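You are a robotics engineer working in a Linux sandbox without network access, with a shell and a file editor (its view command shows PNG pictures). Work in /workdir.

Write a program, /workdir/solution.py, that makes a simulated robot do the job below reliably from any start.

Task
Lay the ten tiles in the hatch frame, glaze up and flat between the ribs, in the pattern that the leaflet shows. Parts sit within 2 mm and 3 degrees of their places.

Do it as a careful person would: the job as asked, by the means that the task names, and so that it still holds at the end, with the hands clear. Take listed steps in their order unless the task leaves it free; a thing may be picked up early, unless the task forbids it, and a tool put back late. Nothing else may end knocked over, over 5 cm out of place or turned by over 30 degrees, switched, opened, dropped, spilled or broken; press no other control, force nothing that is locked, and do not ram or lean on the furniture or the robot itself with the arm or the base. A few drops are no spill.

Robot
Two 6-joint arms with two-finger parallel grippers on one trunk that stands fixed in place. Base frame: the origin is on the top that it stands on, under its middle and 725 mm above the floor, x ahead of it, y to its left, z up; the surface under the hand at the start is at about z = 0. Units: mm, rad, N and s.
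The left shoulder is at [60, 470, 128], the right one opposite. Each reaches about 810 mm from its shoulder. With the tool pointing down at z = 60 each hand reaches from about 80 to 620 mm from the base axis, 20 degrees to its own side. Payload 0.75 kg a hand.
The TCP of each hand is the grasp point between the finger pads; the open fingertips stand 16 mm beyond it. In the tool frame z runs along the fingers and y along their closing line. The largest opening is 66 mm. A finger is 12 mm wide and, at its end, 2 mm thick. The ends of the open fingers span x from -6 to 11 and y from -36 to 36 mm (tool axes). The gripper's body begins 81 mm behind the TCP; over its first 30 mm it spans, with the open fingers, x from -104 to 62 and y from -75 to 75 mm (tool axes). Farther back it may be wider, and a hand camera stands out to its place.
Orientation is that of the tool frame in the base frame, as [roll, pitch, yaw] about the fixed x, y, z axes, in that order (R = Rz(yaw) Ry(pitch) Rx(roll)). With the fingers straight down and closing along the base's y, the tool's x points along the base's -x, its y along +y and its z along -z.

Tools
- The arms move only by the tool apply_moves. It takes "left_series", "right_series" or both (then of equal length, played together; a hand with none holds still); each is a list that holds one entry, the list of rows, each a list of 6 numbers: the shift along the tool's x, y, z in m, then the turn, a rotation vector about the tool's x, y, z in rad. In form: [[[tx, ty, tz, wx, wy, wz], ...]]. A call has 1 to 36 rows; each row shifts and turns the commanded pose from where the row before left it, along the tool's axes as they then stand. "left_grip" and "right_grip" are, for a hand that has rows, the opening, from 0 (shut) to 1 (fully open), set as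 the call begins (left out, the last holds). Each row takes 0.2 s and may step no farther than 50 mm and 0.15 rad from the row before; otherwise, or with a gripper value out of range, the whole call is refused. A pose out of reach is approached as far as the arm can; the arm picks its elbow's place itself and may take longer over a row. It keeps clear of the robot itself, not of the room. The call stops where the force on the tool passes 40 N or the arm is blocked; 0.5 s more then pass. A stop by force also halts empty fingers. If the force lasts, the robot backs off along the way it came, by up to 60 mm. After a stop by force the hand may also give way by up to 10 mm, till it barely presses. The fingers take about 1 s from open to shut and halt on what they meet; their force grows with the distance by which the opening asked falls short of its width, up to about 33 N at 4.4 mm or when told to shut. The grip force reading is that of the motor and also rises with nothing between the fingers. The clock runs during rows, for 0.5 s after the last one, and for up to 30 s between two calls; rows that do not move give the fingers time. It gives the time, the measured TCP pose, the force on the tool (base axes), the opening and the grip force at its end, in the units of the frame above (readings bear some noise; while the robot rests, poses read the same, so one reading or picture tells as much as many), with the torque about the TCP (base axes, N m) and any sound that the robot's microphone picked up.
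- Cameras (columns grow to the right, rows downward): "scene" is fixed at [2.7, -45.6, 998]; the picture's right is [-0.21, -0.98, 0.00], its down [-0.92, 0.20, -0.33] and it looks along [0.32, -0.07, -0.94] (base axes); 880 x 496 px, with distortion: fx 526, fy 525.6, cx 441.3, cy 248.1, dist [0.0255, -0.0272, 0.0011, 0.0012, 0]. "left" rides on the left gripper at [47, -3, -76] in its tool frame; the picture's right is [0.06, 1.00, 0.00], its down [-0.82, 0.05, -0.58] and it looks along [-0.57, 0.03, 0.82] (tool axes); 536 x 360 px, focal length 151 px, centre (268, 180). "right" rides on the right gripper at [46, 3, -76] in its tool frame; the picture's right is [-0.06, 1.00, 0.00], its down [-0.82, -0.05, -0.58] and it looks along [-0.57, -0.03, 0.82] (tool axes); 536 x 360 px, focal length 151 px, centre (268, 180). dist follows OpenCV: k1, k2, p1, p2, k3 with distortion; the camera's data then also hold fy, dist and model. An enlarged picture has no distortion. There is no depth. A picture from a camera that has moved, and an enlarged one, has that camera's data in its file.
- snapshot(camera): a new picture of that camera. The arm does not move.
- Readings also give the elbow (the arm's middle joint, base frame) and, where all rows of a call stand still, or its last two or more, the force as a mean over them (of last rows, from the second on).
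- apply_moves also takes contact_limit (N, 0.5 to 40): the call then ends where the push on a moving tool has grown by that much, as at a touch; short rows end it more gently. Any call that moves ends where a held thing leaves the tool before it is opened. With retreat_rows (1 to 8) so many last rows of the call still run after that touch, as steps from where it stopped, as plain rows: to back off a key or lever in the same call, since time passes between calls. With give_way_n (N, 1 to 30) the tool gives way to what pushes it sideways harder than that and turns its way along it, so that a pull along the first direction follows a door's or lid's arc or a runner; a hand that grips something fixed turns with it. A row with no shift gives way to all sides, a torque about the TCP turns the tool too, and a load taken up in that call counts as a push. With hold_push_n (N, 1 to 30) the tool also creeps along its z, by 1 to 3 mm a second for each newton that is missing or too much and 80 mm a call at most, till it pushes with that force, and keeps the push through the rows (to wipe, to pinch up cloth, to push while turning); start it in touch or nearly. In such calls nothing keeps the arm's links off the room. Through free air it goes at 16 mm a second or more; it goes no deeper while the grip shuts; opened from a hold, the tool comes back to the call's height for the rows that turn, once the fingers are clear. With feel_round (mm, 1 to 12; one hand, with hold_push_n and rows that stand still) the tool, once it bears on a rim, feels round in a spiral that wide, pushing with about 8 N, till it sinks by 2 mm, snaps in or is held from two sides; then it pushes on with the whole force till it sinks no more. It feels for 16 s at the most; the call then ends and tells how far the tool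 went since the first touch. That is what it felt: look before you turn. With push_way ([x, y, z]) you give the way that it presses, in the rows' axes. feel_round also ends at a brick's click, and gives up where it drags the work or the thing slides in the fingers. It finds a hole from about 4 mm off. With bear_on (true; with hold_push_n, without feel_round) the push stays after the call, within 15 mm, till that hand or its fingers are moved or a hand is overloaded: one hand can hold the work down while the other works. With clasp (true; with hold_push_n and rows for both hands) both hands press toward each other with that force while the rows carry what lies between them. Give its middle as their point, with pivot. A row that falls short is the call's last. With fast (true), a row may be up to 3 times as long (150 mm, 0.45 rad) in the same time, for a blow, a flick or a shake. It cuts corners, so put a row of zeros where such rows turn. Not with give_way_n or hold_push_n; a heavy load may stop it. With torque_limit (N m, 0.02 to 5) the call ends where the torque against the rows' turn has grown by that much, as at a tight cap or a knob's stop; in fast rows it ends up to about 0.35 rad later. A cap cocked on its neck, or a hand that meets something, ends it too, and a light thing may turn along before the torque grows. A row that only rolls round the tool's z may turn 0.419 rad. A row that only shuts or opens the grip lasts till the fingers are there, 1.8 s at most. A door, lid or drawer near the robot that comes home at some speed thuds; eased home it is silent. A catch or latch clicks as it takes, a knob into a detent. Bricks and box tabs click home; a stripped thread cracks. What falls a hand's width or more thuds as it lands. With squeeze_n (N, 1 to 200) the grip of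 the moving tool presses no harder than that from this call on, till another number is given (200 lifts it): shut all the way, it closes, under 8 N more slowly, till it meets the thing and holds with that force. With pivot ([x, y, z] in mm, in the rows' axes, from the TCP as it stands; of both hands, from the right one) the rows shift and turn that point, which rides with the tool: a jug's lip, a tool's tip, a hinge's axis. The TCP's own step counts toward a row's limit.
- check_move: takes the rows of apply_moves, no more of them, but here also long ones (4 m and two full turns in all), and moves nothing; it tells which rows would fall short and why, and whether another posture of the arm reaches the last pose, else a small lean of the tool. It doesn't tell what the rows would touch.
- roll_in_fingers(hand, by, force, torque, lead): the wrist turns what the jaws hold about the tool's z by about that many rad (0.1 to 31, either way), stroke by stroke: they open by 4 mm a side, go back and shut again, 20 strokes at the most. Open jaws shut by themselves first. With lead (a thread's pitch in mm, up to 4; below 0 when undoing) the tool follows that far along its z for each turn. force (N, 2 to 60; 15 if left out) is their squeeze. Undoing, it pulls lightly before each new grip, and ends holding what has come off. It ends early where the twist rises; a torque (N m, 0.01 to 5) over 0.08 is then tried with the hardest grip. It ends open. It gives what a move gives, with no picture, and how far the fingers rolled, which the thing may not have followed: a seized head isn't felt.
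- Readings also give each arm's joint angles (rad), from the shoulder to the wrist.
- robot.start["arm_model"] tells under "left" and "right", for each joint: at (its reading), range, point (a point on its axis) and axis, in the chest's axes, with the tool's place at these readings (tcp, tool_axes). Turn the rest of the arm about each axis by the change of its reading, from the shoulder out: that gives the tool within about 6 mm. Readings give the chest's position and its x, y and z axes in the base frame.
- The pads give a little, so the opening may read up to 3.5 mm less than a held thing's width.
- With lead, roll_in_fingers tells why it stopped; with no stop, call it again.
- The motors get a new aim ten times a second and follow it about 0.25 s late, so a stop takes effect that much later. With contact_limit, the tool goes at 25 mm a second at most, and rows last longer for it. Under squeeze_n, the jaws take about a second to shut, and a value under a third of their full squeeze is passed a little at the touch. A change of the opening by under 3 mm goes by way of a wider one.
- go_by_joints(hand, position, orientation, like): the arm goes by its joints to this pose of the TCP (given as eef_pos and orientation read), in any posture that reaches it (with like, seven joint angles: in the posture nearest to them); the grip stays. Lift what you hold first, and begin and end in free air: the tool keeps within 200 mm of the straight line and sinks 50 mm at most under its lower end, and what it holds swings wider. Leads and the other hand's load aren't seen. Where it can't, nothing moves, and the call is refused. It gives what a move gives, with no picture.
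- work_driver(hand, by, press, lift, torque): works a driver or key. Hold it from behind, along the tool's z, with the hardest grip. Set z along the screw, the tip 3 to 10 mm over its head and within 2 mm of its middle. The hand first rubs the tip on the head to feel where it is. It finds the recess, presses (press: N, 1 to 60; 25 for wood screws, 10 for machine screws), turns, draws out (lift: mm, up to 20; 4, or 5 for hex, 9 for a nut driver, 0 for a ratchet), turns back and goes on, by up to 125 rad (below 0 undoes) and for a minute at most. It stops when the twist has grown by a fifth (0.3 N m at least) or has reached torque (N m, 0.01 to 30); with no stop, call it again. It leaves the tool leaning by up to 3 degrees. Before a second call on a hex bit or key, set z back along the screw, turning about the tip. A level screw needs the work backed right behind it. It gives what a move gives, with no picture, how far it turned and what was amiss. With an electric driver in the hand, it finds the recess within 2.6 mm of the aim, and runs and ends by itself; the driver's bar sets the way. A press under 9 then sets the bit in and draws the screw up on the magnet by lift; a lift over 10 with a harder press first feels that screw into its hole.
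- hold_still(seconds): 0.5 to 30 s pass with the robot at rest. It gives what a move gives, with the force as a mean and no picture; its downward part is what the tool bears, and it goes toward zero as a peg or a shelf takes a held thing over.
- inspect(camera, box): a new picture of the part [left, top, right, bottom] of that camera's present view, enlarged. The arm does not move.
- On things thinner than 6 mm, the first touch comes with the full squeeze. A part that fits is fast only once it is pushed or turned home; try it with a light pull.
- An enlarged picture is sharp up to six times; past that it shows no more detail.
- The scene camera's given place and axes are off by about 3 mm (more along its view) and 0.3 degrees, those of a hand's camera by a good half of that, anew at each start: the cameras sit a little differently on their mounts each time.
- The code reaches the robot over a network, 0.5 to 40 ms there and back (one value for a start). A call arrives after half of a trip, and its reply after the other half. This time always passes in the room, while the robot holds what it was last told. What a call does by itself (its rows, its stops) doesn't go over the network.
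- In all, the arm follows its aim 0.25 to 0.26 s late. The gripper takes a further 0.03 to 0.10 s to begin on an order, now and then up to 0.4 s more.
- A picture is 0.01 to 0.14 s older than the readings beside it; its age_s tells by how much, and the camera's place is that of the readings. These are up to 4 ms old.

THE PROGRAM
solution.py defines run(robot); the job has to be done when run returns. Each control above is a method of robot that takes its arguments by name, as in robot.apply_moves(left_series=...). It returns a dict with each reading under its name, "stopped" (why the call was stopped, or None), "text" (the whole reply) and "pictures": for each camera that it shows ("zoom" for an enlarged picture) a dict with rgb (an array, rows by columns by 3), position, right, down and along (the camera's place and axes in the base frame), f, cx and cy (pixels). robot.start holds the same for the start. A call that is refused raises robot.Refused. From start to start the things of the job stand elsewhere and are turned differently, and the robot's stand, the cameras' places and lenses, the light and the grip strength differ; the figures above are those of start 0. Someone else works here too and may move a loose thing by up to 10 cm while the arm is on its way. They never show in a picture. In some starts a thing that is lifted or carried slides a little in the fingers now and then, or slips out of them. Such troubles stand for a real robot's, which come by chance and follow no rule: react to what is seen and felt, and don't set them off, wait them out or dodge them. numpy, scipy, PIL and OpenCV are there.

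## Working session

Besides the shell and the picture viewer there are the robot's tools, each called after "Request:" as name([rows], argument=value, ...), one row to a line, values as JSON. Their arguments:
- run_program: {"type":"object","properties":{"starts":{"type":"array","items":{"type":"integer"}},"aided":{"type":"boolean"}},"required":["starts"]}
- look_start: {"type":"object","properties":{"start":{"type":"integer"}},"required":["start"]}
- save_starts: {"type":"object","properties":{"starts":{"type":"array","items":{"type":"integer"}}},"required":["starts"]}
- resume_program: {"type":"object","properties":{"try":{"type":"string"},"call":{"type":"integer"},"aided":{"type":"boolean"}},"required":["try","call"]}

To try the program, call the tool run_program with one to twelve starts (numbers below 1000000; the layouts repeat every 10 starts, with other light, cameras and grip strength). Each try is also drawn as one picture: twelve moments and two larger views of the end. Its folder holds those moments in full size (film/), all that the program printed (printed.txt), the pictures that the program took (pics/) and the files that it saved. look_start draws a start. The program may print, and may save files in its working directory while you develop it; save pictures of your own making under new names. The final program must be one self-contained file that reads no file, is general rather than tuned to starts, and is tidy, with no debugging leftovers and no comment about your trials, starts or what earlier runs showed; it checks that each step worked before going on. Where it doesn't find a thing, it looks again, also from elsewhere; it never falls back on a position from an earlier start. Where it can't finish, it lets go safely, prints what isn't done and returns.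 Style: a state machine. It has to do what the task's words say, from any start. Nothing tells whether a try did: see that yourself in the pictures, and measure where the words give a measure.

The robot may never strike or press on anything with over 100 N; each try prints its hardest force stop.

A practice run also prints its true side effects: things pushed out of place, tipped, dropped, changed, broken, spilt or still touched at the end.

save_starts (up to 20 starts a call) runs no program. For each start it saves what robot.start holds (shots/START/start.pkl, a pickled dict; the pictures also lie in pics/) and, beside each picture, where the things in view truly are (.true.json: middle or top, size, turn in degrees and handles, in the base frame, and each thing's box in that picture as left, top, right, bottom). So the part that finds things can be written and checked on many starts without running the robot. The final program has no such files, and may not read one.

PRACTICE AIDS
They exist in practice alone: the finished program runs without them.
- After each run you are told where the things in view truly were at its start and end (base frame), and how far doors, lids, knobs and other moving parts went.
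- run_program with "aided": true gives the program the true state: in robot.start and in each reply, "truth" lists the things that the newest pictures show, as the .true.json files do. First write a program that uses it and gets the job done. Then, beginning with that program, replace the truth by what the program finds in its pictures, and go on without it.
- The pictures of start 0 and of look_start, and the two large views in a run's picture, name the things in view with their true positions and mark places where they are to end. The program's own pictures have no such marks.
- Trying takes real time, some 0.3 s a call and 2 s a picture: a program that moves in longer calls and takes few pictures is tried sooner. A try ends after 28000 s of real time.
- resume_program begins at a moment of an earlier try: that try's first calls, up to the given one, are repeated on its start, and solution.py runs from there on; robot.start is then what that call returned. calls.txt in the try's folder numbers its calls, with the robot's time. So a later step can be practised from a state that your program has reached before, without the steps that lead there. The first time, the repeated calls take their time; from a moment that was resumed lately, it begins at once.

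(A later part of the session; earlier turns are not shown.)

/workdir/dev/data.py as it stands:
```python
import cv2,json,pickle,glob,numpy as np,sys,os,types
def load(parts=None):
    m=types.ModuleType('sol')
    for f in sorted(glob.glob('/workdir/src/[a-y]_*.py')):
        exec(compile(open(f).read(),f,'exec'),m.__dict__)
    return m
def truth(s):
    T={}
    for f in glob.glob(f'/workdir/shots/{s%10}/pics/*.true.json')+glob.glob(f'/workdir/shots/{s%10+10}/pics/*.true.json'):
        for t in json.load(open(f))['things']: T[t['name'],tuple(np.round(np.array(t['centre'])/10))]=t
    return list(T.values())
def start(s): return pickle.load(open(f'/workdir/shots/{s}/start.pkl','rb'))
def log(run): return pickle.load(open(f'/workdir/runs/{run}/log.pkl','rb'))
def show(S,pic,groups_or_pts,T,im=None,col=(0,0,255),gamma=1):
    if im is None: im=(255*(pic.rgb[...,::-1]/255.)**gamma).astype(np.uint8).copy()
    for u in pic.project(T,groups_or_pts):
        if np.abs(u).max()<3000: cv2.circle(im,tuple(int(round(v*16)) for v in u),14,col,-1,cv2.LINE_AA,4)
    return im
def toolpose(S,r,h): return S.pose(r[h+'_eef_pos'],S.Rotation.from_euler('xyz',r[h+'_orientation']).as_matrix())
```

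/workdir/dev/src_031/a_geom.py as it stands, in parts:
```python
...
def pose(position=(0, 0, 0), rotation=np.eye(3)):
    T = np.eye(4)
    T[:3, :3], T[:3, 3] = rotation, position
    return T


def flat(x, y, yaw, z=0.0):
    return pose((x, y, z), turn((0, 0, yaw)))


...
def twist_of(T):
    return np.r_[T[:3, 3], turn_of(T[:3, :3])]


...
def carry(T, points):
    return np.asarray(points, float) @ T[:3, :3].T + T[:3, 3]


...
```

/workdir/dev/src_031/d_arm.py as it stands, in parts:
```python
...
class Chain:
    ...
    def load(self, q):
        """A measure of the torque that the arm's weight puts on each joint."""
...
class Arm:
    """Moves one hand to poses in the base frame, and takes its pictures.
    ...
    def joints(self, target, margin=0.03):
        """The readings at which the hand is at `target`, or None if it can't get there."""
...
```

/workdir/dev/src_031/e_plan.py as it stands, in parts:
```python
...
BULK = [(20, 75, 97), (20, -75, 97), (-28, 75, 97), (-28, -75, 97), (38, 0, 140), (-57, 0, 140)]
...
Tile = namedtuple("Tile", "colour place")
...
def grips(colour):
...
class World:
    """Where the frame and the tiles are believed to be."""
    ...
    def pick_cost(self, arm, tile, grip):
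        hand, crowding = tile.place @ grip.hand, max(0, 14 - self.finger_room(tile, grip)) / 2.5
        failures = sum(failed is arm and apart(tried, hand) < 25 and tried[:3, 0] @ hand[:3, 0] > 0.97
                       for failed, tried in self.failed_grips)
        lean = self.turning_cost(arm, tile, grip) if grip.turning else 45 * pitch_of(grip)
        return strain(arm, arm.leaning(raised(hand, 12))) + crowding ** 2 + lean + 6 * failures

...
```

Request:
run_program(starts=[3170,8421,15632,27803,41954,58115,73296,96487,204518,381729,612340,874651])

```text
start 3170: the program ran to its end; ended at 687 s after 458 calls; force stops 0; side effects: none; picture: runs/031_start3170/film.png
truly, at the start (base frame, mm): hatch frame middle [294.0, -190.0, 7.0], turned -88.0 degrees; long tile middle [260.0, -356.0, 5.0], turned 5.0 degrees; long tile middle [522.0, 86.0, 5.0], turned -60.0 degrees; long tile middle [469.0, -467.0, 5.0], turned -67.0 degrees; long tile middle [266.0, -13.0, 5.0], turned 25.0 degrees; square tile middle [211.0, -460.0, 5.0], turned -70.0 degrees; square tile middle [287.0, 184.0, 5.0], turned -63.0 degrees; narrow tile middle [351.0, 94.0, 5.0], turned -97.0 degrees; narrow tile middle [375.0, -346.0, 5.0], turned 15.0 degrees; narrow tile middle [181.0, 125.0, 5.0], turned 17.0 degrees; narrow tile middle [380.0, -445.0, 5.0], turned -12.0 degrees; leaflet middle [667.0, -254.0, 133.0], turned -86.0 degrees
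truly, at the end (base frame, mm): hatch frame middle [294.0, -191.0, 7.0], turned -88.0 degrees; long tile middle [339.0, -242.0, 13.0], turned -88.0 degrees; long tile middle [232.0, -140.0, 13.0], turned 92.0 degrees; long tile middle [261.0, -270.0, 13.0], turned -178.0 degrees; long tile middle [308.0, -113.0, 13.0], turned 2.0 degrees; square tile middle [284.0, -166.0, 13.0], turned 2.0 degrees; square tile middle [286.0, -217.0, 13.0], turned -88.0 degrees; narrow tile middle [234.0, -205.0, 13.0], turned 2.0 degrees; narrow tile middle [323.0, -164.0, 13.0], turned -88.0 degrees; narrow tile middle [235.0, -232.0, 13.0], turned -178.0 degrees; narrow tile middle [350.0, -163.0, 13.0], turned -88.0 degrees
All ten tiles are laid.

start 8421: the program ran to its end; ended at 1362 s after 956 calls; force stops 0; side effects: none; picture: runs/031_start8421/film.png
truly, at the start (base frame, mm): hatch frame middle [279.0, -131.0, 7.0], turned -94.0 degrees; long tile middle [244.0, -306.0, 5.0], turned -14.0 degrees; long tile middle [521.0, 135.0, 5.0], turned -57.0 degrees; long tile middle [413.0, -519.0, 5.0], turned -69.0 degrees; long tile middle [183.0, 68.0, 5.0], turned -5.0 degrees; square tile middle [320.0, -490.0, 5.0], turned -75.0 degrees; square tile middle [334.0, 123.0, 5.0], turned -95.0 degrees; narrow tile middle [412.0, 84.0, 5.0], turned -52.0 degrees; narrow tile middle [352.0, -360.0, 5.0], turned 25.0 degrees; narrow tile middle [208.0, 192.0, 5.0], turned -1.0 degrees; narrow tile middle [266.0, -559.0, 5.0], turned 33.0 degrees; leaflet middle [623.0, -213.0, 133.0], turned -108.0 degrees
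truly, at the end (base frame, mm): hatch frame middle [279.0, -131.0, 7.0], turned -94.0 degrees; long tile middle [164.0, -341.0, 5.0], turned -16.0 degrees; long tile middle [319.0, -186.0, 13.0], turned -95.0 degrees; long tile middle [239.0, -207.0, 13.0], turned 175.0 degrees; long tile middle [303.0, -55.0, 13.0], turned -5.0 degrees; square tile middle [273.0, -105.0, 13.0], turned -5.0 degrees; square tile middle [268.0, -156.0, 13.0], turned -95.0 degrees; narrow tile middle [218.0, -139.0, 13.0], turned -5.0 degrees; narrow tile middle [311.0, -107.0, 13.0], turned 85.0 degrees; narrow tile middle [216.0, -165.0, 13.0], turned 176.0 degrees; narrow tile middle [338.0, -110.0, 13.0], turned 86.0 degrees
set_down was interrupted: stopped in row 4 (left hand): the held thing left the tool; the commanded pose is now the measured one
grasp was interrupted: a pose was out of reach
grasp was interrupted: a pose was out of reach
grasp was interrupted: a pose was out of reach
grasp was interrupted: a pose was out of reach
grasp was interrupted: a pose was out of reach
grasp was interrupted: a pose was out of reach
grasp was interrupted: a pose was out of reach
grasp was interrupted: a pose was out of reach
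grasp was interrupted: a pose was out of reach
approach was interrupted: the hand ended far from its aim
carry_over was interrupted: stopped in row 11 (right hand): the held thing left the tool; the commanded pose is now the measured one
grasp was interrupted: a pose was out of reach
grasp was interrupted: a pose was out of reach
grasp was interrupted: a pose was out of reach
grasp was interrupted: a pose was out of reach
grasp was interrupted: a pose was out of reach
grasp was interrupted: a pose was out of reach
grasp was interrupted: a pose was out of reach
grasp was interrupted: a pose was out of reach
Not done: no tile was seen seated for teal at (-52, -52)

start 15632: the program ran to its end; ended at 709 s after 442 calls; force stops 0; side effects: none; picture: runs/031_start15632/film.png
truly, at the start (base frame, mm): hatch frame middle [315.0, -111.0, 7.0], turned -101.0 degrees; long tile middle [261.0, -310.0, 5.0], turned 7.0 degrees; long tile middle [447.0, 170.0, 5.0], turned -105.0 degrees; long tile middle [419.0, -491.0, 5.0], turned -76.0 degrees; long tile middle [188.0, 75.0, 5.0], turned -4.0 degrees; square tile middle [316.0, -411.0, 5.0], turned -59.0 degrees; square tile middle [334.0, 177.0, 5.0], turned -126.0 degrees; narrow tile middle [274.0, 81.0, 5.0], turned -87.0 degrees; narrow tile middle [430.0, -349.0, 5.0], turned 20.0 degrees; narrow tile middle [198.0, 226.0, 5.0], turned 16.0 degrees; narrow tile middle [307.0, -578.0, 5.0], turned -16.0 degrees; leaflet middle [658.0, -221.0, 133.0], turned -95.0 degrees
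truly, at the end (base frame, mm): hatch frame middle [315.0, -111.0, 7.0], turned -101.0 degrees; long tile middle [348.0, -170.0, 13.0], turned -101.0 degrees; long tile middle [265.0, -49.0, 13.0], turned 79.0 degrees; long tile middle [347.0, -38.0, 13.0], turned -11.0 degrees; long tile middle [266.0, -181.0, 13.0], turned 169.0 degrees; square tile middle [312.0, -84.0, 13.0], turned -11.0 degrees; square tile middle [302.0, -135.0, 13.0], turned 169.0 degrees; narrow tile middle [253.0, -113.0, 13.0], turned -11.0 degrees; narrow tile middle [350.0, -92.0, 13.0], turned 79.0 degrees; narrow tile middle [249.0, -138.0, 13.0], turned 170.0 degrees; narrow tile middle [376.0, -96.0, 13.0], turned 79.0 degrees
set_down was interrupted: stopped in row 9 (left hand): the held thing left the tool; the commanded pose is now the measured one
All ten tiles are laid.

start 27803: the program ran to its end; ended at 891 s after 556 calls; force stops 0; side effects: none; picture: runs/031_start27803/film.png
truly, at the start (base frame, mm): hatch frame middle [289.0, -176.0, 7.0], turned -110.0 degrees; long tile middle [193.0, -386.0, 5.0], turned 12.0 degrees; long tile middle [473.0, 170.0, 5.0], turned -91.0 degrees; long tile middle [409.0, -482.0, 5.0], turned -116.0 degrees; long tile middle [175.0, 59.0, 5.0], turned 7.0 degrees; square tile middle [297.0, -396.0, 5.0], turned -54.0 degrees; square tile middle [383.0, 164.0, 5.0], turned -82.0 degrees; narrow tile middle [351.0, 34.0, 5.0], turned -53.0 degrees; narrow tile middle [472.0, -252.0, 5.0], turned -10.0 degrees; narrow tile middle [388.0, 274.0, 5.0], turned -24.0 degrees; narrow tile middle [373.0, -588.0, 5.0], turned 11.0 degrees; leaflet middle [660.0, -281.0, 133.0], turned -83.0 degrees
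truly, at the end (base frame, mm): hatch frame middle [349.0, -210.0, 7.0], turned -110.0 degrees; long tile middle [372.0, -274.0, 13.0], turned -110.0 degrees; long tile middle [310.0, -140.0, 13.0], turned -110.0 degrees; long tile middle [391.0, -143.0, 13.0], turned 160.0 degrees; long tile middle [289.0, -271.0, 13.0], turned 160.0 degrees; square tile middle [350.0, -183.0, 13.0], turned -21.0 degrees; square tile middle [332.0, -231.0, 13.0], turned -20.0 degrees; narrow tile middle [287.0, -201.0, 13.0], turned -21.0 degrees; narrow tile middle [278.0, -225.0, 13.0], turned -20.0 degrees; narrow tile middle [386.0, -196.0, 13.0], turned -110.0 degrees; narrow tile middle [411.0, -205.0, 13.0], turned 70.0 degrees; leaflet middle [660.0, -281.0, 133.0], turned -83.0 degrees
carry_over was interrupted: stopped in row 15 (right hand): the held thing left the tool; the commanded pose is now the measured one
All ten tiles are laid.

start 41954: the program ran to its end; ended at 824 s after 470 calls; force stops 0; side effects: none; picture: runs/031_start41954/film.png
truly, at the start (base frame, mm): hatch frame middle [358.0, 73.0, 7.0], turned -124.0 degrees; long tile middle [152.0, -33.0, 5.0], turned -11.0 degrees; long tile middle [478.0, 437.0, 5.0], turned -95.0 degrees; long tile middle [430.0, -255.0, 5.0], turned -85.0 degrees; long tile middle [211.0, 272.0, 5.0], turned -2.0 degrees; square tile middle [278.0, -145.0, 5.0], turned -57.0 degrees; square tile middle [257.0, 432.0, 5.0], turned -95.0 degrees; narrow tile middle [483.0, 329.0, 5.0], turned -96.0 degrees; narrow tile middle [487.0, -107.0, 5.0], turned -31.0 degrees; narrow tile middle [341.0, 505.0, 5.0], turned 8.0 degrees; narrow tile middle [184.0, -248.0, 5.0], turned -22.0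 degrees; leaflet middle [680.0, 74.0, 133.0], turned -92.0 degrees
truly, at the end (base frame, mm): hatch frame middle [359.0, 75.0, 7.0], turned -124.0 degrees; long tile middle [366.0, 7.0, 13.0], turned -124.0 degrees; long tile middle [338.0, 151.0, 13.0], turned -124.0 degrees; long tile middle [287.0, 29.0, 13.0], turned 146.0 degrees; long tile middle [418.0, 129.0, 13.0], turned -34.0 degrees; square tile middle [367.0, 101.0, 13.0], turned 56.0 degrees; square tile middle [338.0, 59.0, 13.0], turned 146.0 degrees; narrow tile middle [302.0, 98.0, 13.0], turned -34.0 degrees; narrow tile middle [288.0, 77.0, 13.0], turned -33.0 degrees; narrow tile middle [399.0, 79.0, 13.0], turned -124.0 degrees; narrow tile middle [421.0, 65.0, 13.0], turned -124.0 degrees
carry_over was interrupted: stopped in row 10 (right hand): the held thing left the tool; the commanded pose is now the measured one
carry_over was interrupted: stopped in row 6 (right hand): the held thing left the tool; the commanded pose is now the measured one
All ten tiles are laid.

start 58115: the program ran to its end; ended at 733 s after 475 calls; force stops 0; side effects: none; picture: runs/031_start58115/film.png
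truly, at the start (base frame, mm): hatch frame middle [305.0, -189.0, 7.0], turned -94.0 degrees; long tile middle [289.0, -378.0, 5.0], turned -5.0 degrees; long tile middle [423.0, 185.0, 5.0], turned -53.0 degrees; long tile middle [467.0, -527.0, 5.0], turned -90.0 degrees; long tile middle [314.0, 40.0, 5.0], turned 28.0 degrees; square tile middle [214.0, -488.0, 5.0], turned -49.0 degrees; square tile middle [291.0, 139.0, 5.0], turned -83.0 degrees; narrow tile middle [459.0, 70.0, 5.0], turned -105.0 degrees; narrow tile middle [489.0, -358.0, 5.0], turned 26.0 degrees; narrow tile middle [290.0, 257.0, 5.0], turned -26.0 degrees; narrow tile middle [283.0, -560.0, 5.0], turned -8.0 degrees; leaflet middle [659.0, -221.0, 133.0], turned -89.0 degrees
truly, at the end (base frame, mm): hatch frame middle [308.0, -189.0, 7.0], turned -94.0 degrees; long tile middle [347.0, -244.0, 13.0], turned -94.0 degrees; long tile middle [251.0, -133.0, 13.0], turned -94.0 degrees; long tile middle [267.0, -264.0, 13.0], turned 176.0 degrees; long tile middle [331.0, -112.0, 13.0], turned -4.0 degrees; square tile middle [301.0, -162.0, 13.0], turned -5.0 degrees; square tile middle [298.0, -214.0, 13.0], turned -95.0 degrees; narrow tile middle [246.0, -197.0, 13.0], turned -4.0 degrees; narrow tile middle [244.0, -223.0, 13.0], turned -4.0 degrees; narrow tile middle [339.0, -165.0, 13.0], turned -95.0 degrees; narrow tile middle [366.0, -167.0, 13.0], turned 86.0 degrees
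All ten tiles are laid.

start 73296: the program ran to its end; ended at 731 s after 438 calls; force stops 0; side effects: none; picture: runs/031_start73296/film.png
truly, at the start (base frame, mm): hatch frame middle [329.0, 67.0, 7.0], turned -102.0 degrees; long tile middle [284.0, -122.0, 5.0], turned 7.0 degrees; long tile middle [487.0, 330.0, 5.0], turned -74.0 degrees; long tile middle [505.0, -148.0, 5.0], turned -89.0 degrees; long tile middle [137.0, 249.0, 5.0], turned 30.0 degrees; square tile middle [350.0, -223.0, 5.0], turned -84.0 degrees; square tile middle [358.0, 400.0, 5.0], turned -106.0 degrees; narrow tile middle [372.0, 258.0, 5.0], turned -110.0 degrees; narrow tile middle [415.0, -133.0, 5.0], turned -3.0 degrees; narrow tile middle [302.0, 488.0, 5.0], turned 25.0 degrees; narrow tile middle [447.0, -315.0, 5.0], turned -16.0 degrees; leaflet middle [678.0, 19.0, 133.0], turned -88.0 degrees
truly, at the end (base frame, mm): hatch frame middle [331.0, 65.0, 7.0], turned -103.0 degrees; long tile middle [363.0, 6.0, 13.0], turned -103.0 degrees; long tile middle [283.0, 129.0, 13.0], turned 77.0 degrees; long tile middle [280.0, -3.0, 13.0], turned -13.0 degrees; long tile middle [366.0, 137.0, 13.0], turned 167.0 degrees; square tile middle [329.0, 92.0, 13.0], turned -13.0 degrees; square tile middle [317.0, 42.0, 13.0], turned 167.0 degrees; narrow tile middle [392.0, 78.0, 13.0], turned -102.0 degrees; narrow tile middle [264.0, 40.0, 13.0], turned -12.0 degrees; narrow tile middle [366.0, 84.0, 13.0], turned 77.0 degrees; narrow tile middle [270.0, 66.0, 13.0], turned -12.0 degrees
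All ten tiles are laid.

start 96487: the program ran to its end; ended at 691 s after 437 calls; force stops 0; side effects: none; picture: runs/031_start96487/film.png
truly, at the start (base frame, mm): hatch frame middle [321.0, -71.0, 7.0], turned -87.0 degrees; long tile middle [296.0, -265.0, 5.0], turned 18.0 degrees; long tile middle [474.0, 254.0, 5.0], turned -105.0 degrees; long tile middle [448.0, -390.0, 5.0], turned -105.0 degrees; long tile middle [237.0, 136.0, 5.0], turned 7.0 degrees; square tile middle [255.0, -359.0, 5.0], turned -80.0 degrees; square tile middle [282.0, 220.0, 5.0], turned -99.0 degrees; narrow tile middle [370.0, 171.0, 5.0], turned -85.0 degrees; narrow tile middle [452.0, -236.0, 5.0], turned -17.0 degrees; narrow tile middle [185.0, 254.0, 5.0], turned -35.0 degrees; narrow tile middle [348.0, -392.0, 5.0], turned -23.0 degrees; leaflet middle [661.0, -113.0, 133.0], turned -96.0 degrees
truly, at the end (base frame, mm): hatch frame middle [321.0, -71.0, 7.0], turned -87.0 degrees; long tile middle [367.0, -120.0, 13.0], turned -87.0 degrees; long tile middle [257.0, -23.0, 13.0], turned 93.0 degrees; long tile middle [291.0, -151.0, 13.0], turned 3.0 degrees; long tile middle [333.0, 7.0, 13.0], turned 3.0 degrees; square tile middle [310.0, -46.0, 13.0], turned 3.0 degrees; square tile middle [314.0, -98.0, 13.0], turned -176.0 degrees; narrow tile middle [261.0, -88.0, 13.0], turned 3.0 degrees; narrow tile middle [263.0, -113.0, 13.0], turned 3.0 degrees; narrow tile middle [349.0, -43.0, 13.0], turned -86.0 degrees; narrow tile middle [376.0, -42.0, 13.0], turned -87.0 degrees
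All ten tiles are laid.

start 204518: the program ran to its end; ended at 811 s after 505 calls; force stops 0; side effects: none; picture: runs/031_start204518/film.png
truly, at the start (base frame, mm): hatch frame middle [351.0, -144.0, 7.0], turned -98.0 degrees; long tile middle [162.0, -330.0, 5.0], turned -2.0 degrees; long tile middle [525.0, 144.0, 5.0], turned -101.0 degrees; long tile middle [488.0, -403.0, 5.0], turned -92.0 degrees; long tile middle [272.0, 32.0, 5.0], turned -1.0 degrees; square tile middle [266.0, -433.0, 5.0], turned -110.0 degrees; square tile middle [422.0, 185.0, 5.0], turned -119.0 degrees; narrow tile middle [460.0, 21.0, 5.0], turned -77.0 degrees; narrow tile middle [402.0, -398.0, 5.0], turned -27.0 degrees; narrow tile middle [281.0, 201.0, 5.0], turned 14.0 degrees; narrow tile middle [370.0, -515.0, 5.0], turned 25.0 degrees; leaflet middle [641.0, -235.0, 133.0], turned -92.0 degrees
truly, at the end (base frame, mm): hatch frame middle [351.0, -144.0, 7.0], turned -98.0 degrees; long tile middle [298.0, -85.0, 13.0], turned 83.0 degrees; long tile middle [387.0, -200.0, 13.0], turned -97.0 degrees; long tile middle [306.0, -216.0, 13.0], turned 173.0 degrees; long tile middle [379.0, -69.0, 13.0], turned -8.0 degrees; square tile middle [346.0, -117.0, 13.0], turned -7.0 degrees; square tile middle [340.0, -168.0, 13.0], turned -97.0 degrees; narrow tile middle [289.0, -149.0, 13.0], turned -8.0 degrees; narrow tile middle [384.0, -121.0, 13.0], turned -98.0 degrees; narrow tile middle [286.0, -175.0, 13.0], turned 173.0 degrees; narrow tile middle [411.0, -125.0, 13.0], turned 82.0 degrees
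carry_over was interrupted: stopped in row 14 (right hand): the held thing left the tool; the commanded pose is now the measured one
grasp was interrupted: stopped in row 5 (right hand): the held thing left the tool; the commanded pose is now the measured one
All ten tiles are laid.

start 381729: the program ran to its end; ended at 789 s after 483 calls; force stops 0; side effects: none; picture: runs/031_start381729/film.png
truly, at the start (base frame, mm): hatch frame middle [335.0, -118.0, 7.0], turned -92.0 degrees; long tile middle [395.0, -291.0, 5.0], turned -2.0 degrees; long tile middle [454.0, 200.0, 5.0], turned -91.0 degrees; long tile middle [394.0, -533.0, 5.0], turned -81.0 degrees; long tile middle [153.0, 52.0, 5.0], turned -13.0 degrees; square tile middle [269.0, -408.0, 5.0], turned -87.0 degrees; square tile middle [177.0, 177.0, 5.0], turned -114.0 degrees; narrow tile middle [318.0, 129.0, 5.0], turned -119.0 degrees; narrow tile middle [421.0, -375.0, 5.0], turned -23.0 degrees; narrow tile middle [354.0, 196.0, 5.0], turned 36.0 degrees; narrow tile middle [296.0, -597.0, 5.0], turned -4.0 degrees; leaflet middle [614.0, -256.0, 133.0], turned -105.0 degrees
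truly, at the end (base frame, mm): hatch frame middle [335.0, -118.0, 7.0], turned -92.0 degrees; long tile middle [376.0, -171.0, 13.0], turned 88.0 degrees; long tile middle [276.0, -64.0, 13.0], turned 88.0 degrees; long tile middle [354.0, -41.0, 13.0], turned -1.0 degrees; long tile middle [298.0, -194.0, 13.0], turned 178.0 degrees; square tile middle [326.0, -91.0, 13.0], turned -2.0 degrees; square tile middle [325.0, -144.0, 13.0], turned 178.0 degrees; narrow tile middle [274.0, -129.0, 13.0], turned 178.0 degrees; narrow tile middle [365.0, -93.0, 13.0], turned -91.0 degrees; narrow tile middle [274.0, -155.0, 13.0], turned 178.0 degrees; narrow tile middle [392.0, -94.0, 13.0], turned 88.0 degrees; leaflet middle [614.0, -256.0, 133.0], turned -105.0 degrees
All ten tiles are laid.

start 612340: the program ran to its end; ended at 757 s after 514 calls; force stops 0; side effects: none; picture: runs/031_start612340/film.png
truly, at the start (base frame, mm): hatch frame middle [294.0, -190.0, 7.0], turned -88.0 degrees; long tile middle [260.0, -356.0, 5.0], turned 5.0 degrees; long tile middle [522.0, 86.0, 5.0], turned -60.0 degrees; long tile middle [469.0, -467.0, 5.0], turned -67.0 degrees; long tile middle [266.0, -13.0, 5.0], turned 25.0 degrees; square tile middle [211.0, -460.0, 5.0], turned -70.0 degrees; square tile middle [287.0, 184.0, 5.0], turned -63.0 degrees; narrow tile middle [351.0, 94.0, 5.0], turned -97.0 degrees; narrow tile middle [375.0, -346.0, 5.0], turned 15.0 degrees; narrow tile middle [181.0, 125.0, 5.0], turned 17.0 degrees; narrow tile middle [380.0, -445.0, 5.0], turned -12.0 degrees; leaflet middle [667.0, -254.0, 133.0], turned -86.0 degrees
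truly, at the end (base frame, mm): hatch frame middle [294.0, -191.0, 7.0], turned -88.0 degrees; long tile middle [339.0, -242.0, 13.0], turned -88.0 degrees; long tile middle [232.0, -141.0, 13.0], turned -88.0 degrees; long tile middle [262.0, -269.0, 13.0], turned -178.0 degrees; long tile middle [309.0, -112.0, 13.0], turned 2.0 degrees; square tile middle [285.0, -166.0, 13.0], turned 2.0 degrees; square tile middle [286.0, -217.0, 13.0], turned -88.0 degrees; narrow tile middle [234.0, -205.0, 13.0], turned 2.0 degrees; narrow tile middle [323.0, -164.0, 13.0], turned -88.0 degrees; narrow tile middle [234.0, -231.0, 13.0], turned -178.0 degrees; narrow tile middle [350.0, -163.0, 13.0], turned -88.0 degrees
set_down was interrupted: stopped in row 12 (left hand): the held thing left the tool; the commanded pose is now the measured one
All ten tiles are laid.

start 874651: the program ran to its end; ended at 825 s after 524 calls; force stops 0; side effects: none; picture: runs/031_start874651/film.png
truly, at the start (base frame, mm): hatch frame middle [279.0, -131.0, 7.0], turned -94.0 degrees; long tile middle [244.0, -306.0, 5.0], turned -14.0 degrees; long tile middle [521.0, 135.0, 5.0], turned -57.0 degrees; long tile middle [413.0, -519.0, 5.0], turned -69.0 degrees; long tile middle [183.0, 68.0, 5.0], turned -5.0 degrees; square tile middle [320.0, -490.0, 5.0], turned -75.0 degrees; square tile middle [334.0, 123.0, 5.0], turned -95.0 degrees; narrow tile middle [412.0, 84.0, 5.0], turned -52.0 degrees; narrow tile middle [352.0, -360.0, 5.0], turned 25.0 degrees; narrow tile middle [208.0, 192.0, 5.0], turned -1.0 degrees; narrow tile middle [266.0, -559.0, 5.0], turned 33.0 degrees; leaflet middle [623.0, -213.0, 133.0], turned -108.0 degrees
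truly, at the end (base frame, mm): hatch frame middle [279.0, -131.0, 7.0], turned -94.0 degrees; long tile middle [318.0, -186.0, 13.0], turned -95.0 degrees; long tile middle [223.0, -75.0, 13.0], turned -94.0 degrees; long tile middle [302.0, -55.0, 13.0], turned -5.0 degrees; long tile middle [239.0, -206.0, 13.0], turned -5.0 degrees; square tile middle [273.0, -105.0, 13.0], turned -4.0 degrees; square tile middle [268.0, -157.0, 13.0], turned -94.0 degrees; narrow tile middle [218.0, -139.0, 13.0], turned -5.0 degrees; narrow tile middle [311.0, -108.0, 13.0], turned -94.0 degrees; narrow tile middle [216.0, -165.0, 13.0], turned 176.0 degrees; narrow tile middle [338.0, -109.0, 13.0], turned 86.0 degrees
carry_over was interrupted: stopped in row 8 (right hand): the held thing left the tool; the commanded pose is now the measured one
carry_over was interrupted: stopped in row 20 (right hand): the held thing left the tool; the commanded pose is now the measured one
carry_over was interrupted: stopped in row 14 (right hand): the held thing left the tool; the commanded pose is now the measured one
All ten tiles are laid.
```

View /workdir/runs/031_start8421/film.png

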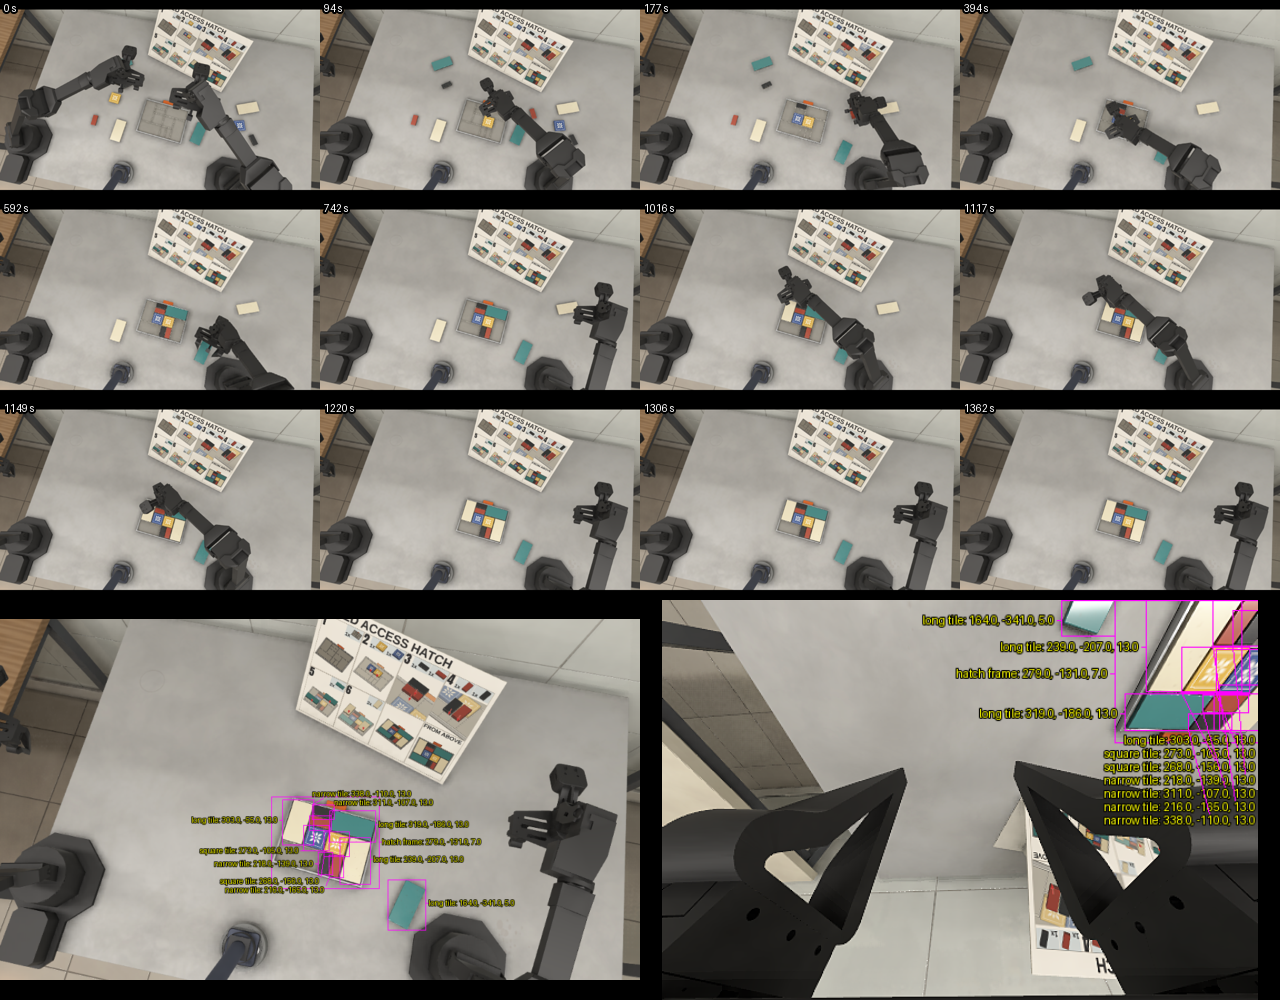

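```bash
cd /workdir; ls runs/031_start8421 | head; sed -n 1,5p runs/031_start8421/calls.txt | cut -c1-300; grep -n -i "reach\|short\|stopped" runs/031_start8421/calls.txt | head -20 | cut -c1-300
```

```text
calls.txt
film
film.png
pics
printed.txt
solution.py
1 0.1 s inspect
2 3.5 s apply_moves
3 3.5 s inspect
4 8.1 s apply_moves
5 8.1 s snapshot
```

```bash
cd /workdir; cat dev/exp_map.py; cat dev/exp_trunk.py; grep -rh "out of reach\|fall short\|falls short" runs/02[2-9]*/log.txt runs/030*/log.txt | cut -c1-330 | sed 's/^ *[0-9]* *[0-9]* *//' | sort | uniq -c | sort -rn | head -12; ls runs/022*; sed -n 88,118p src/d_arm.py
```

```text
import pickle
def run(robot):
    arm=Arm(robot,'right'); out=[]; Arm(robot,'left').go(flat(300,520,np.pi,220))
    def row(A,B):
        s=twist_of(inverse(A@inverse(HAND))@B@inverse(HAND)); return [*map(float,s[:3]/1000),*map(float,s[3:])]
    def probe(tag,target):
        top=raised(target,110)
        try:
            r=robot.check_move(right_series=[[row(arm.command,top),row(top,raised(target,-10))]]); r={k:v for k,v in r.items() if k not in('pictures','truth')}
        except robot.Refused as e: r={'text':'REFUSED '+str(e)}
        out.append((tag,target,r))
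        pickle.dump(out,open('map.pkl','wb'))
    for b in (0,50,-40):
        B=np.radians(b); home=flat(60+260*np.cos(B),-470+260*np.sin(B),B+np.pi,110); arm.go(home); print('q',arm.q)
        for r in (130,150,170,190,210,230):
            for y in (0,45,90,135,165,-45,-90,-135):
                for lean in (0,.15,.3):
                    if b and (y%90 or lean==.15): continue
                    R=turn(lean*np.array([-np.sin(B),np.cos(B),0]))@turn((0,0,B+np.pi+np.radians(y)))
                    probe(('base',b,r,y,lean),pose((60+r*np.cos(B),-470+r*np.sin(B),0),R))
    arm.go(flat(230,-100,np.pi+1.1,110))
    for x,yy in ((90,0),(120,0),(150,0),(180,0),(120,-70),(90,-100),(120,70),(150,70)):
        for y in (0,45,90,135,-45,-90,-135): probe(('post',x,yy,y),flat(x,yy,np.pi+1.4+np.radians(y)))
    pickle.dump(out,open('map.pkl','wb'))

# ======== development: puts tiles by the trunk on purpose
TODO=set(SLOTS); RNG=np.random.default_rng(int(time.time())); SP={'near':False}
_choose=Job.choose
def choose(self):
    r=_choose(self)
    if r.__name__=='approach' and self.slot in TODO: self.direct=False
    return r
choose.__name__='choose'; Job.choose=choose
_free=World.free_place
def free_place(w,arm,taker,colour,grip):
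    slot=NOW['job'].slot
    if slot in TODO:
        TODO.discard(slot); found=[]
        for k in range(60):
            b,yaw=RNG.uniform(-1,1),RNG.uniform(-np.pi,np.pi)
            for r in range(60,150,3):
                P=flat(r*np.cos(b),r*np.sin(b),yaw); q=arm.joints(P@grip.hand); F=footprint(colour,P)
                if q is None or abs(q[5])>arm.chain.limits[5,1]-.3: break
                if trunk_room(P@grip.hand,arm.chain.forward(q)[0])>8 and np.linalg.norm(F[:,:2],axis=1).min()>55:
                    if w.room(F).min()>12: found.append((r,P))
                    break
            if len(found)>=4: break
        if found:
            r,P=min(found,key=lambda f:f[0]); say('SPOIL',r); SP['near']=True; return P
    return _free(w,arm,taker,colour,grip)
World.free_place=free_place
_down=Job.set_down
def set_down(self):
    r=_down(self)
    if SP['near'] and r.__name__=='choose' and RNG.random()<.6:
        self.update_tile(kept_off(self.tile.place,TRUNK,apart(self.tile.place,TRUNK)+RNG.uniform(40,90))@flat(0,0,RNG.uniform(-.5,.5)))
    SP['near']=False
    return r
set_down.__name__='set_down'; Job.set_down=set_down
      1 TEXT right hand out of reach, approached as far as the arm can: row 3 (row 3: the arm would meet the robot's body; short by 3.0 mm and 0.0 rad)
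      1 TEXT right hand out of reach, approached as far as the arm can: row 1 (row 1: the arm would meet the robot's body; short by 5.0 mm and 0.017 rad)
      1 TEXT right hand out of reach, approached as far as the arm can: row 1 (row 1: the arm would meet the robot's body; short by 25.0 mm and 0.017 rad)
calls.txt
film
film.png
pics
post.pkl
printed.txt
solution.py
        masses = [((points[1] + points[2]) / 2, 2), ((points[2] + points[4]) / 2, 3),
                  (0.65 * points[4] + 0.35 * T[:3, 3], 6)]
        return np.array([sum(np.cross(UP, at - points[j]) @ axes[j] for at, reach in masses if j < reach)
                         for j in range(6)]) / 1000


class Calibration:
    """How the true joint angles differ from those read: an offset each and a bend under load.
    A Kalman filter learns both from the things that the hand's camera sees on the table."""

    def __init__(self, chain):
        self.chain = chain
        self.state = np.zeros(12)
        self.spread = np.diag(np.r_[0.02, 0.02, 0.03, 0.04, 0.05, 0.04, 0, 0.02, 0.04, 0.05, 0.05, 0] ** 2)

    def true(self, q):
        return q + self.state[:6] + self.state[6:] * self.chain.load(q)

    def read(self, true):
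        q = true - self.state[:6]
        for _ in range(2):
            q = q + true - self.true(q)
        return q

    def hand(self, q):
        return self.chain.forward(self.true(q))[0]

    def effect(self, q, place):
        """How a thing seen at `place` seems to move, in its own axes, with each state."""
        J = np.kron(np.eye(2), place[:3, :3].T) @ self.chain.jacobian(self.true(q), place[:3, 3])[1]
        return np.hstack([J, J * self.chain.load(q)])
```

```bash
cd /workdir; find runs -name "map.pkl" -o -name post.pkl; cat dev/exp_post.py; cat dev/an_post4.py; python3 - <<'EOF'
import pickle,glob
for f in glob.glob('/workdir/runs/*/map.pkl'):
    m=pickle.load(open(f,'rb')); print(f,len(m)); print(m[0][0],m[0][2]); print([x[2] for x in m if 'short' in x[2]['text']][:2])
EOF
```

```text
runs/013_start25/map.pkl
runs/022_start2310/post.pkl

import pickle
def run(robot):
    arms=[Arm(robot,'left'),Arm(robot,'right')]; out=[]; rng=np.random.default_rng(0)
    def row(A,B):
        s=twist_of(inverse(A@inverse(HAND))@B@inverse(HAND)); return [*map(float,s[:3]/1000),*map(float,s[3:])]
    for arm in arms: arm.go(flat(300,1.1*arm.shoulder[1,3],np.pi,220))
    for arm in arms:
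        side=np.sign(arm.shoulder[1,3]); arm.go(flat(260,100*side,np.pi-side*1.1,110)); n=0
        while n<450:
            b=rng.uniform(-1.45,1.45); yaw=rng.uniform(-np.pi,np.pi); pitch=rng.choice([0,0,0.14,-0.14,0.3,-0.3,0.45,-0.45]); z=rng.choice([5,5,50])
            A,B=(flat(r*np.cos(b),r*np.sin(b),yaw,z)@twist((0,0,0,0,pitch,0)) for r in (215,15))
            qs=[arm.chain.posture(T,arm.q) for T in (A,B)]
            if any(q is None or (q<arm.chain.limits[:,0]+.05).any() or (q>arm.chain.limits[:,1]-.05).any() for q in qs) or abs(qs[0][5]-qs[1][5])>2: continue
            P=[arm.command]
            for k in (1,2,3):
                T=arm.chain.forward(arm.q+(qs[0]-arm.q)*k/3)[0]; T[:3,3]=arm.command[:3,3]+(A[:3,3]-arm.command[:3,3])*k/3
                if k<3: T[:2,3]*=max(1,225/np.linalg.norm(T[:2,3]))
                P.append(T)
            P.append(B); n+=1
            try: text=robot.check_move(**{arm.name+'_series':[[row(a,c) for a,c in zip(P,P[1:])]]})['text']
            except robot.Refused as e: text='REFUSED '+str(e)
            out.append((arm.name,b,yaw,pitch,z,A,B,qs,text))
            if n%25==0: pickle.dump(out,open('post.pkl','wb'))
        arm.go(flat(300,1.1*arm.shoulder[1,3],np.pi,220))
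    pickle.dump(out,open('post.pkl','wb'))
from data import *
from scipy.optimize import least_squares
S=load(); globals().update({k:v for k,v in S.__dict__.items() if not k.startswith('__')})
np.set_printoptions(precision=1, suppress=True, linewidth=200)
D0=pickle.load(open('/tmp/D.pkl','rb')); D=[d for d in D0 if d[4]==5]; T=np.array([d[6] for d in D])
def dist(P,T): return np.linalg.norm((np.einsum('nij,kj->nki',T[:,:3,:3],P)+T[:,None,:3,3])[...,:2],axis=2)
def room(x,T):
    x=x.reshape(-1,4); P=np.vstack([x[:,:3],x[:,:3]*[1,-1,1]]); return (dist(P,T)-np.r_[x[:,3],x[:,3]]).min(1)
U=T[:,:3,3]*[1,1,0]; U/=np.linalg.norm(U,axis=1)[:,None]
def res(x):
    out=[room(x,T)]
    for s in (15,35,60):
        T2=T.copy(); T2[:,:3,3]+=s*U; out.append(np.minimum(0,room(x,T2)))
    return np.concatenate(out)
rng=np.random.default_rng(0)
for K in (3,4,5,6):
    best=None
    for k in range(12):
        base=np.array([(0,72,97,38),(-90,0,150,36),(55,5,110,30),(0,35,30,40),(-30,0,230,60),(30,0,216,40)],float)[:K]
        x=base+rng.normal(0,[10,6,20,4],(K,4))
        r=least_squares(res,x.ravel(),loss='soft_l1',f_scale=2,max_nfev=80)
        if best is None or r.cost<best.cost: best=r
    print(K,best.cost,np.percentile(room(best.x,T),[0,1,10,50,90,99,100]),np.percentile(room(best.x,np.array([d[6] for d in D0 if d[4]==50])),[0,1,10,50,90,99,100])); print(best.x.reshape(-1,4))
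/workdir/runs/013_start25/map.pkl 272
('base', 0, 130, 0, 0) {'stopped': None, 'text': "right hand would fall short: row 2 (row 2: the arm would meet the robot's body; short by 45.0 mm and 0.0 rad; no clear posture reaches the last pose from here; it does with the tool turned by [0.0, 0.262, 0.0] rad about the base axes)", 'right hand would fall short': "row 2 (row 2: the arm would meet the robot's body; short by 45.0 mm and 0.0 rad; no clear posture reaches the last pose from here; it does with the tool turned by [0.0, 0.262, 0.0] rad about the base axes)"}
[{'stopped': None, 'text': "right hand would fall short: row 2 (row 2: the arm would meet the robot's body; short by 45.0 mm and 0.0 rad; no clear posture reaches the last pose from here; it does with the tool turned by [0.0, 0.262, 0.0] rad about the base axes)", 'right hand would fall short': "row 2 (row 2: the arm would meet the robot's body; short by 45.0 mm and 0.0 rad; no clear posture reaches the last pose from here; it does with the tool turned by [0.0, 0.262, 0.0] rad about the base axes)"}, {'stopped': None, 'text': "right hand would fall short: row 2 (row 2: the arm would meet the robot's body; short by 6.0 mm and 0.0 rad; no clear posture reaches the last pose from here; it does with the tool turned by [-0.175, 0.192, 0.035] rad about the base axes)", 'right hand would fall short': "row 2 (row 2: the arm would meet the robot's body; short by 6.0 mm and 0.0 rad; no clear posture reaches the last pose from here; it does with the tool turned by [-0.175, 0.192, 0.035] rad about the base axes)"}]
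```

```bash
cd /workdir/dev; cat > t.py <<'EOF'
from replay import *
class R: start=start(1)
arms=[Arm(R,'left'),Arm(R,'right')]; arm=arms[1]; w=World([a.shoulder for a in arms]); w.frame=flat(279,-131,np.radians(-94))@pose((0,-8.5,0))
print(arm.shoulder[:3,3],arm.chain.points[0],arm.chain.limits)
t=Tile('teal',flat(164,-341,np.radians(-16))); w.loose=[t]
for g in grips('teal'):
    h=t.place@g.hand; q=arm.joints(h)
    print(twist_of(g.hand)*DEG,'cost %.1f'%w.pick_cost(arm,t,g),None if q is None else (np.degrees(q),np.linalg.norm(carry(h,BULK)[:,:2]-arm.shoulder[:2,3],axis=1)))
EOF
python3 t.py; sed -n 395,470p ../runs/031_start8421/calls.txt | tr '\n' ';'
```

```text
[  59.9 -470.2  128.2] [  59.9 -470.2   80.2] [[-3.1  3.1]
 [-1.8  1.2]
 [ 0.   3.1]
 [-3.1  3.1]
 [-1.8  2.2]
 [-3.1  3.1]]
[0. 0. 5. 0. 0. 0.] cost 406.8 (array([  51.9,  -20.7,  154.9,   -0.1,   45.8, -112.1]), array([243. , 114.9, 230.8,  86. , 184. , 153.1]))
[0. 0. 5. 0. 8. 0.] cost 288.9 (array([  42.9,  -17.3,  152.6,    9. ,   49.2, -127.3]), array([248. , 125. , 233.4,  92.7, 195.4, 155.4]))
[ 0.  0.  5.  0. -8.  0.] cost 514.1 (array([ 62.2, -22.1, 156.6, -11.3,  44.4, -93.8]), array([238.6, 105.2, 229.1,  81.3, 173.7, 153.3]))
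[ 0.   0.   5.   0.  17.2  0. ] cost 157.4 (array([  34.5,  -11.9,  149.7,   16.2,   54.4, -140.4]), array([254. , 136.6, 237.4, 102.3, 208.7, 161.3]))
[  0.    0.    5.    0.  -17.2   0. ] cost 587.9 (array([ 74.6, -21. , 158. , -24.4,  45.9, -72. ]), array([234.4,  95.3, 228.1,  78.4, 164. , 156.1]))
[ 0.   0.   5.   0.  25.8  0. ] cost 67.1 (array([  28.4,   -5.8,  146.6,   20.6,   59.9, -149.3]), array([259.8, 147. , 242. , 112.7, 221. , 169.9]))
[  0.    0.    5.    0.  -25.8   0. ] cost 606.0 (array([ 85.6, -17.1, 158.4, -34.1,  49.6, -53.5]), array([231.4,  87.7, 227.9,  77.9, 157.5, 160.2]))
[  0.   0.   5.   0.   0. 180.] cost 336.2 (array([ 50.4, -20.2, 154.5,   0.1,  45.7,  66.3]), array([ 89.7, 232.2, 120.9, 245.9, 155.2, 195.3]))
[  0.    0.    5.  -12.6   0.  179.6] cost 457.5 (array([ 60.5, -22.1, 156.4, -11.1,  44.3,  84.3]), array([ 83.9, 230. , 110.7, 241.1, 153.1, 183.4]))
[  0.    0.    5.   12.6  -0.  179.6] cost 218.4 (array([ 41.6, -16.7, 152.3,   9. ,  49.1,  51.4]), array([ 97.2, 235.2, 131.3, 251.2, 159.8, 207.6]))
[  0.    0.    5.  -26.9   0.  178. ] cost 558.8 (array([ 72.9, -21.4, 157.8, -24.3,  45.8, 106.2]), array([ 79.7, 228.5,  99.9, 236.3, 153.5, 171.4]))
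[  0.    0.    5.   26.9  -0.  178. ] cost 103.0 (array([ 33.5, -11. , 149.2,  16.1,  54.3,  38.6]), array([107.4, 239.6, 143. , 257.5, 168. , 221.5]))
[  0.    0.    5.  -40.2   0.  175.5] cost 604.8 (array([ 84.1, -17.9, 158.4, -34.1,  49.7, 124.8]), array([ 78. , 227.9,  91.2, 232.8, 155.9, 162.4]))
[  0.    0.    5.   40.2  -0.  175.5] cost 38.3 (array([ 27.6,  -4.9, 146.1,  20.4,  59.7,  30. ]), array([118. , 244.5, 153.1, 263.3, 178. , 233.6]))
395 597.4 s snapshot;396 601.8 s apply_moves;397 601.8 s inspect;398 604.4 s apply_moves;399 604.4 s inspect;400 605.5 s apply_moves;401 606.6 s apply_moves;402 607.8 s apply_moves;403 608.9 s apply_moves;404 608.9 s inspect;405 610.0 s apply_moves;406 611.1 s apply_moves;407 612.3 s apply_moves;408 613.4 s apply_moves;409 613.4 s inspect;410 614.6 s apply_moves;411 615.7 s apply_moves;412 616.8 s apply_moves;413 617.9 s apply_moves;414 617.9 s inspect;415 619.5 s apply_moves;416 619.5 s inspect;417 620.7 s apply_moves;418 621.8 s apply_moves;419 623.1 s apply_moves;420 624.6 s apply_moves;421 626.3 s apply_moves;422 626.3 s inspect;423 629.0 s apply_moves;424 629.1 s inspect;425 630.2 s apply_moves;426 631.3 s apply_moves;427 631.3 s inspect;428 632.5 s apply_moves;429 633.6 s apply_moves;430 634.7 s apply_moves;431 635.8 s apply_moves;432 635.8 s inspect;433 637.0 s apply_moves;434 638.1 s apply_moves;435 638.1 s inspect;436 639.3 s apply_moves;437 640.4 s apply_moves;438 642.1 s apply_moves;439 642.1 s inspect;440 643.4 s apply_moves;441 644.5 s apply_moves;442 645.8 s apply_moves;443 647.3 s apply_moves;444 649.0 s apply_moves;445 649.0 s inspect;446 651.6 s apply_moves;447 651.6 s inspect;448 652.8 s apply_moves;449 654.1 s apply_moves;450 654.1 s inspect;451 655.3 s apply_moves;452 656.4 s apply_moves;453 656.4 s inspect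;454 657.5 s apply_moves;455 658.6 s apply_moves;456 658.7 s inspect;457 659.8 s apply_moves;458 660.9 s apply_moves;459 662.0 s apply_moves;460 663.7 s apply_moves;461 665.2 s apply_moves;462 666.1 s apply_moves;463 667.5 s apply_moves;464 670.6 s apply_moves;465 671.7 s apply_moves;466 671.7 s snapshot;467 676.1 s apply_moves;468 676.1 s inspect;469 678.6 s apply_moves;470 678.6 s inspect;
```

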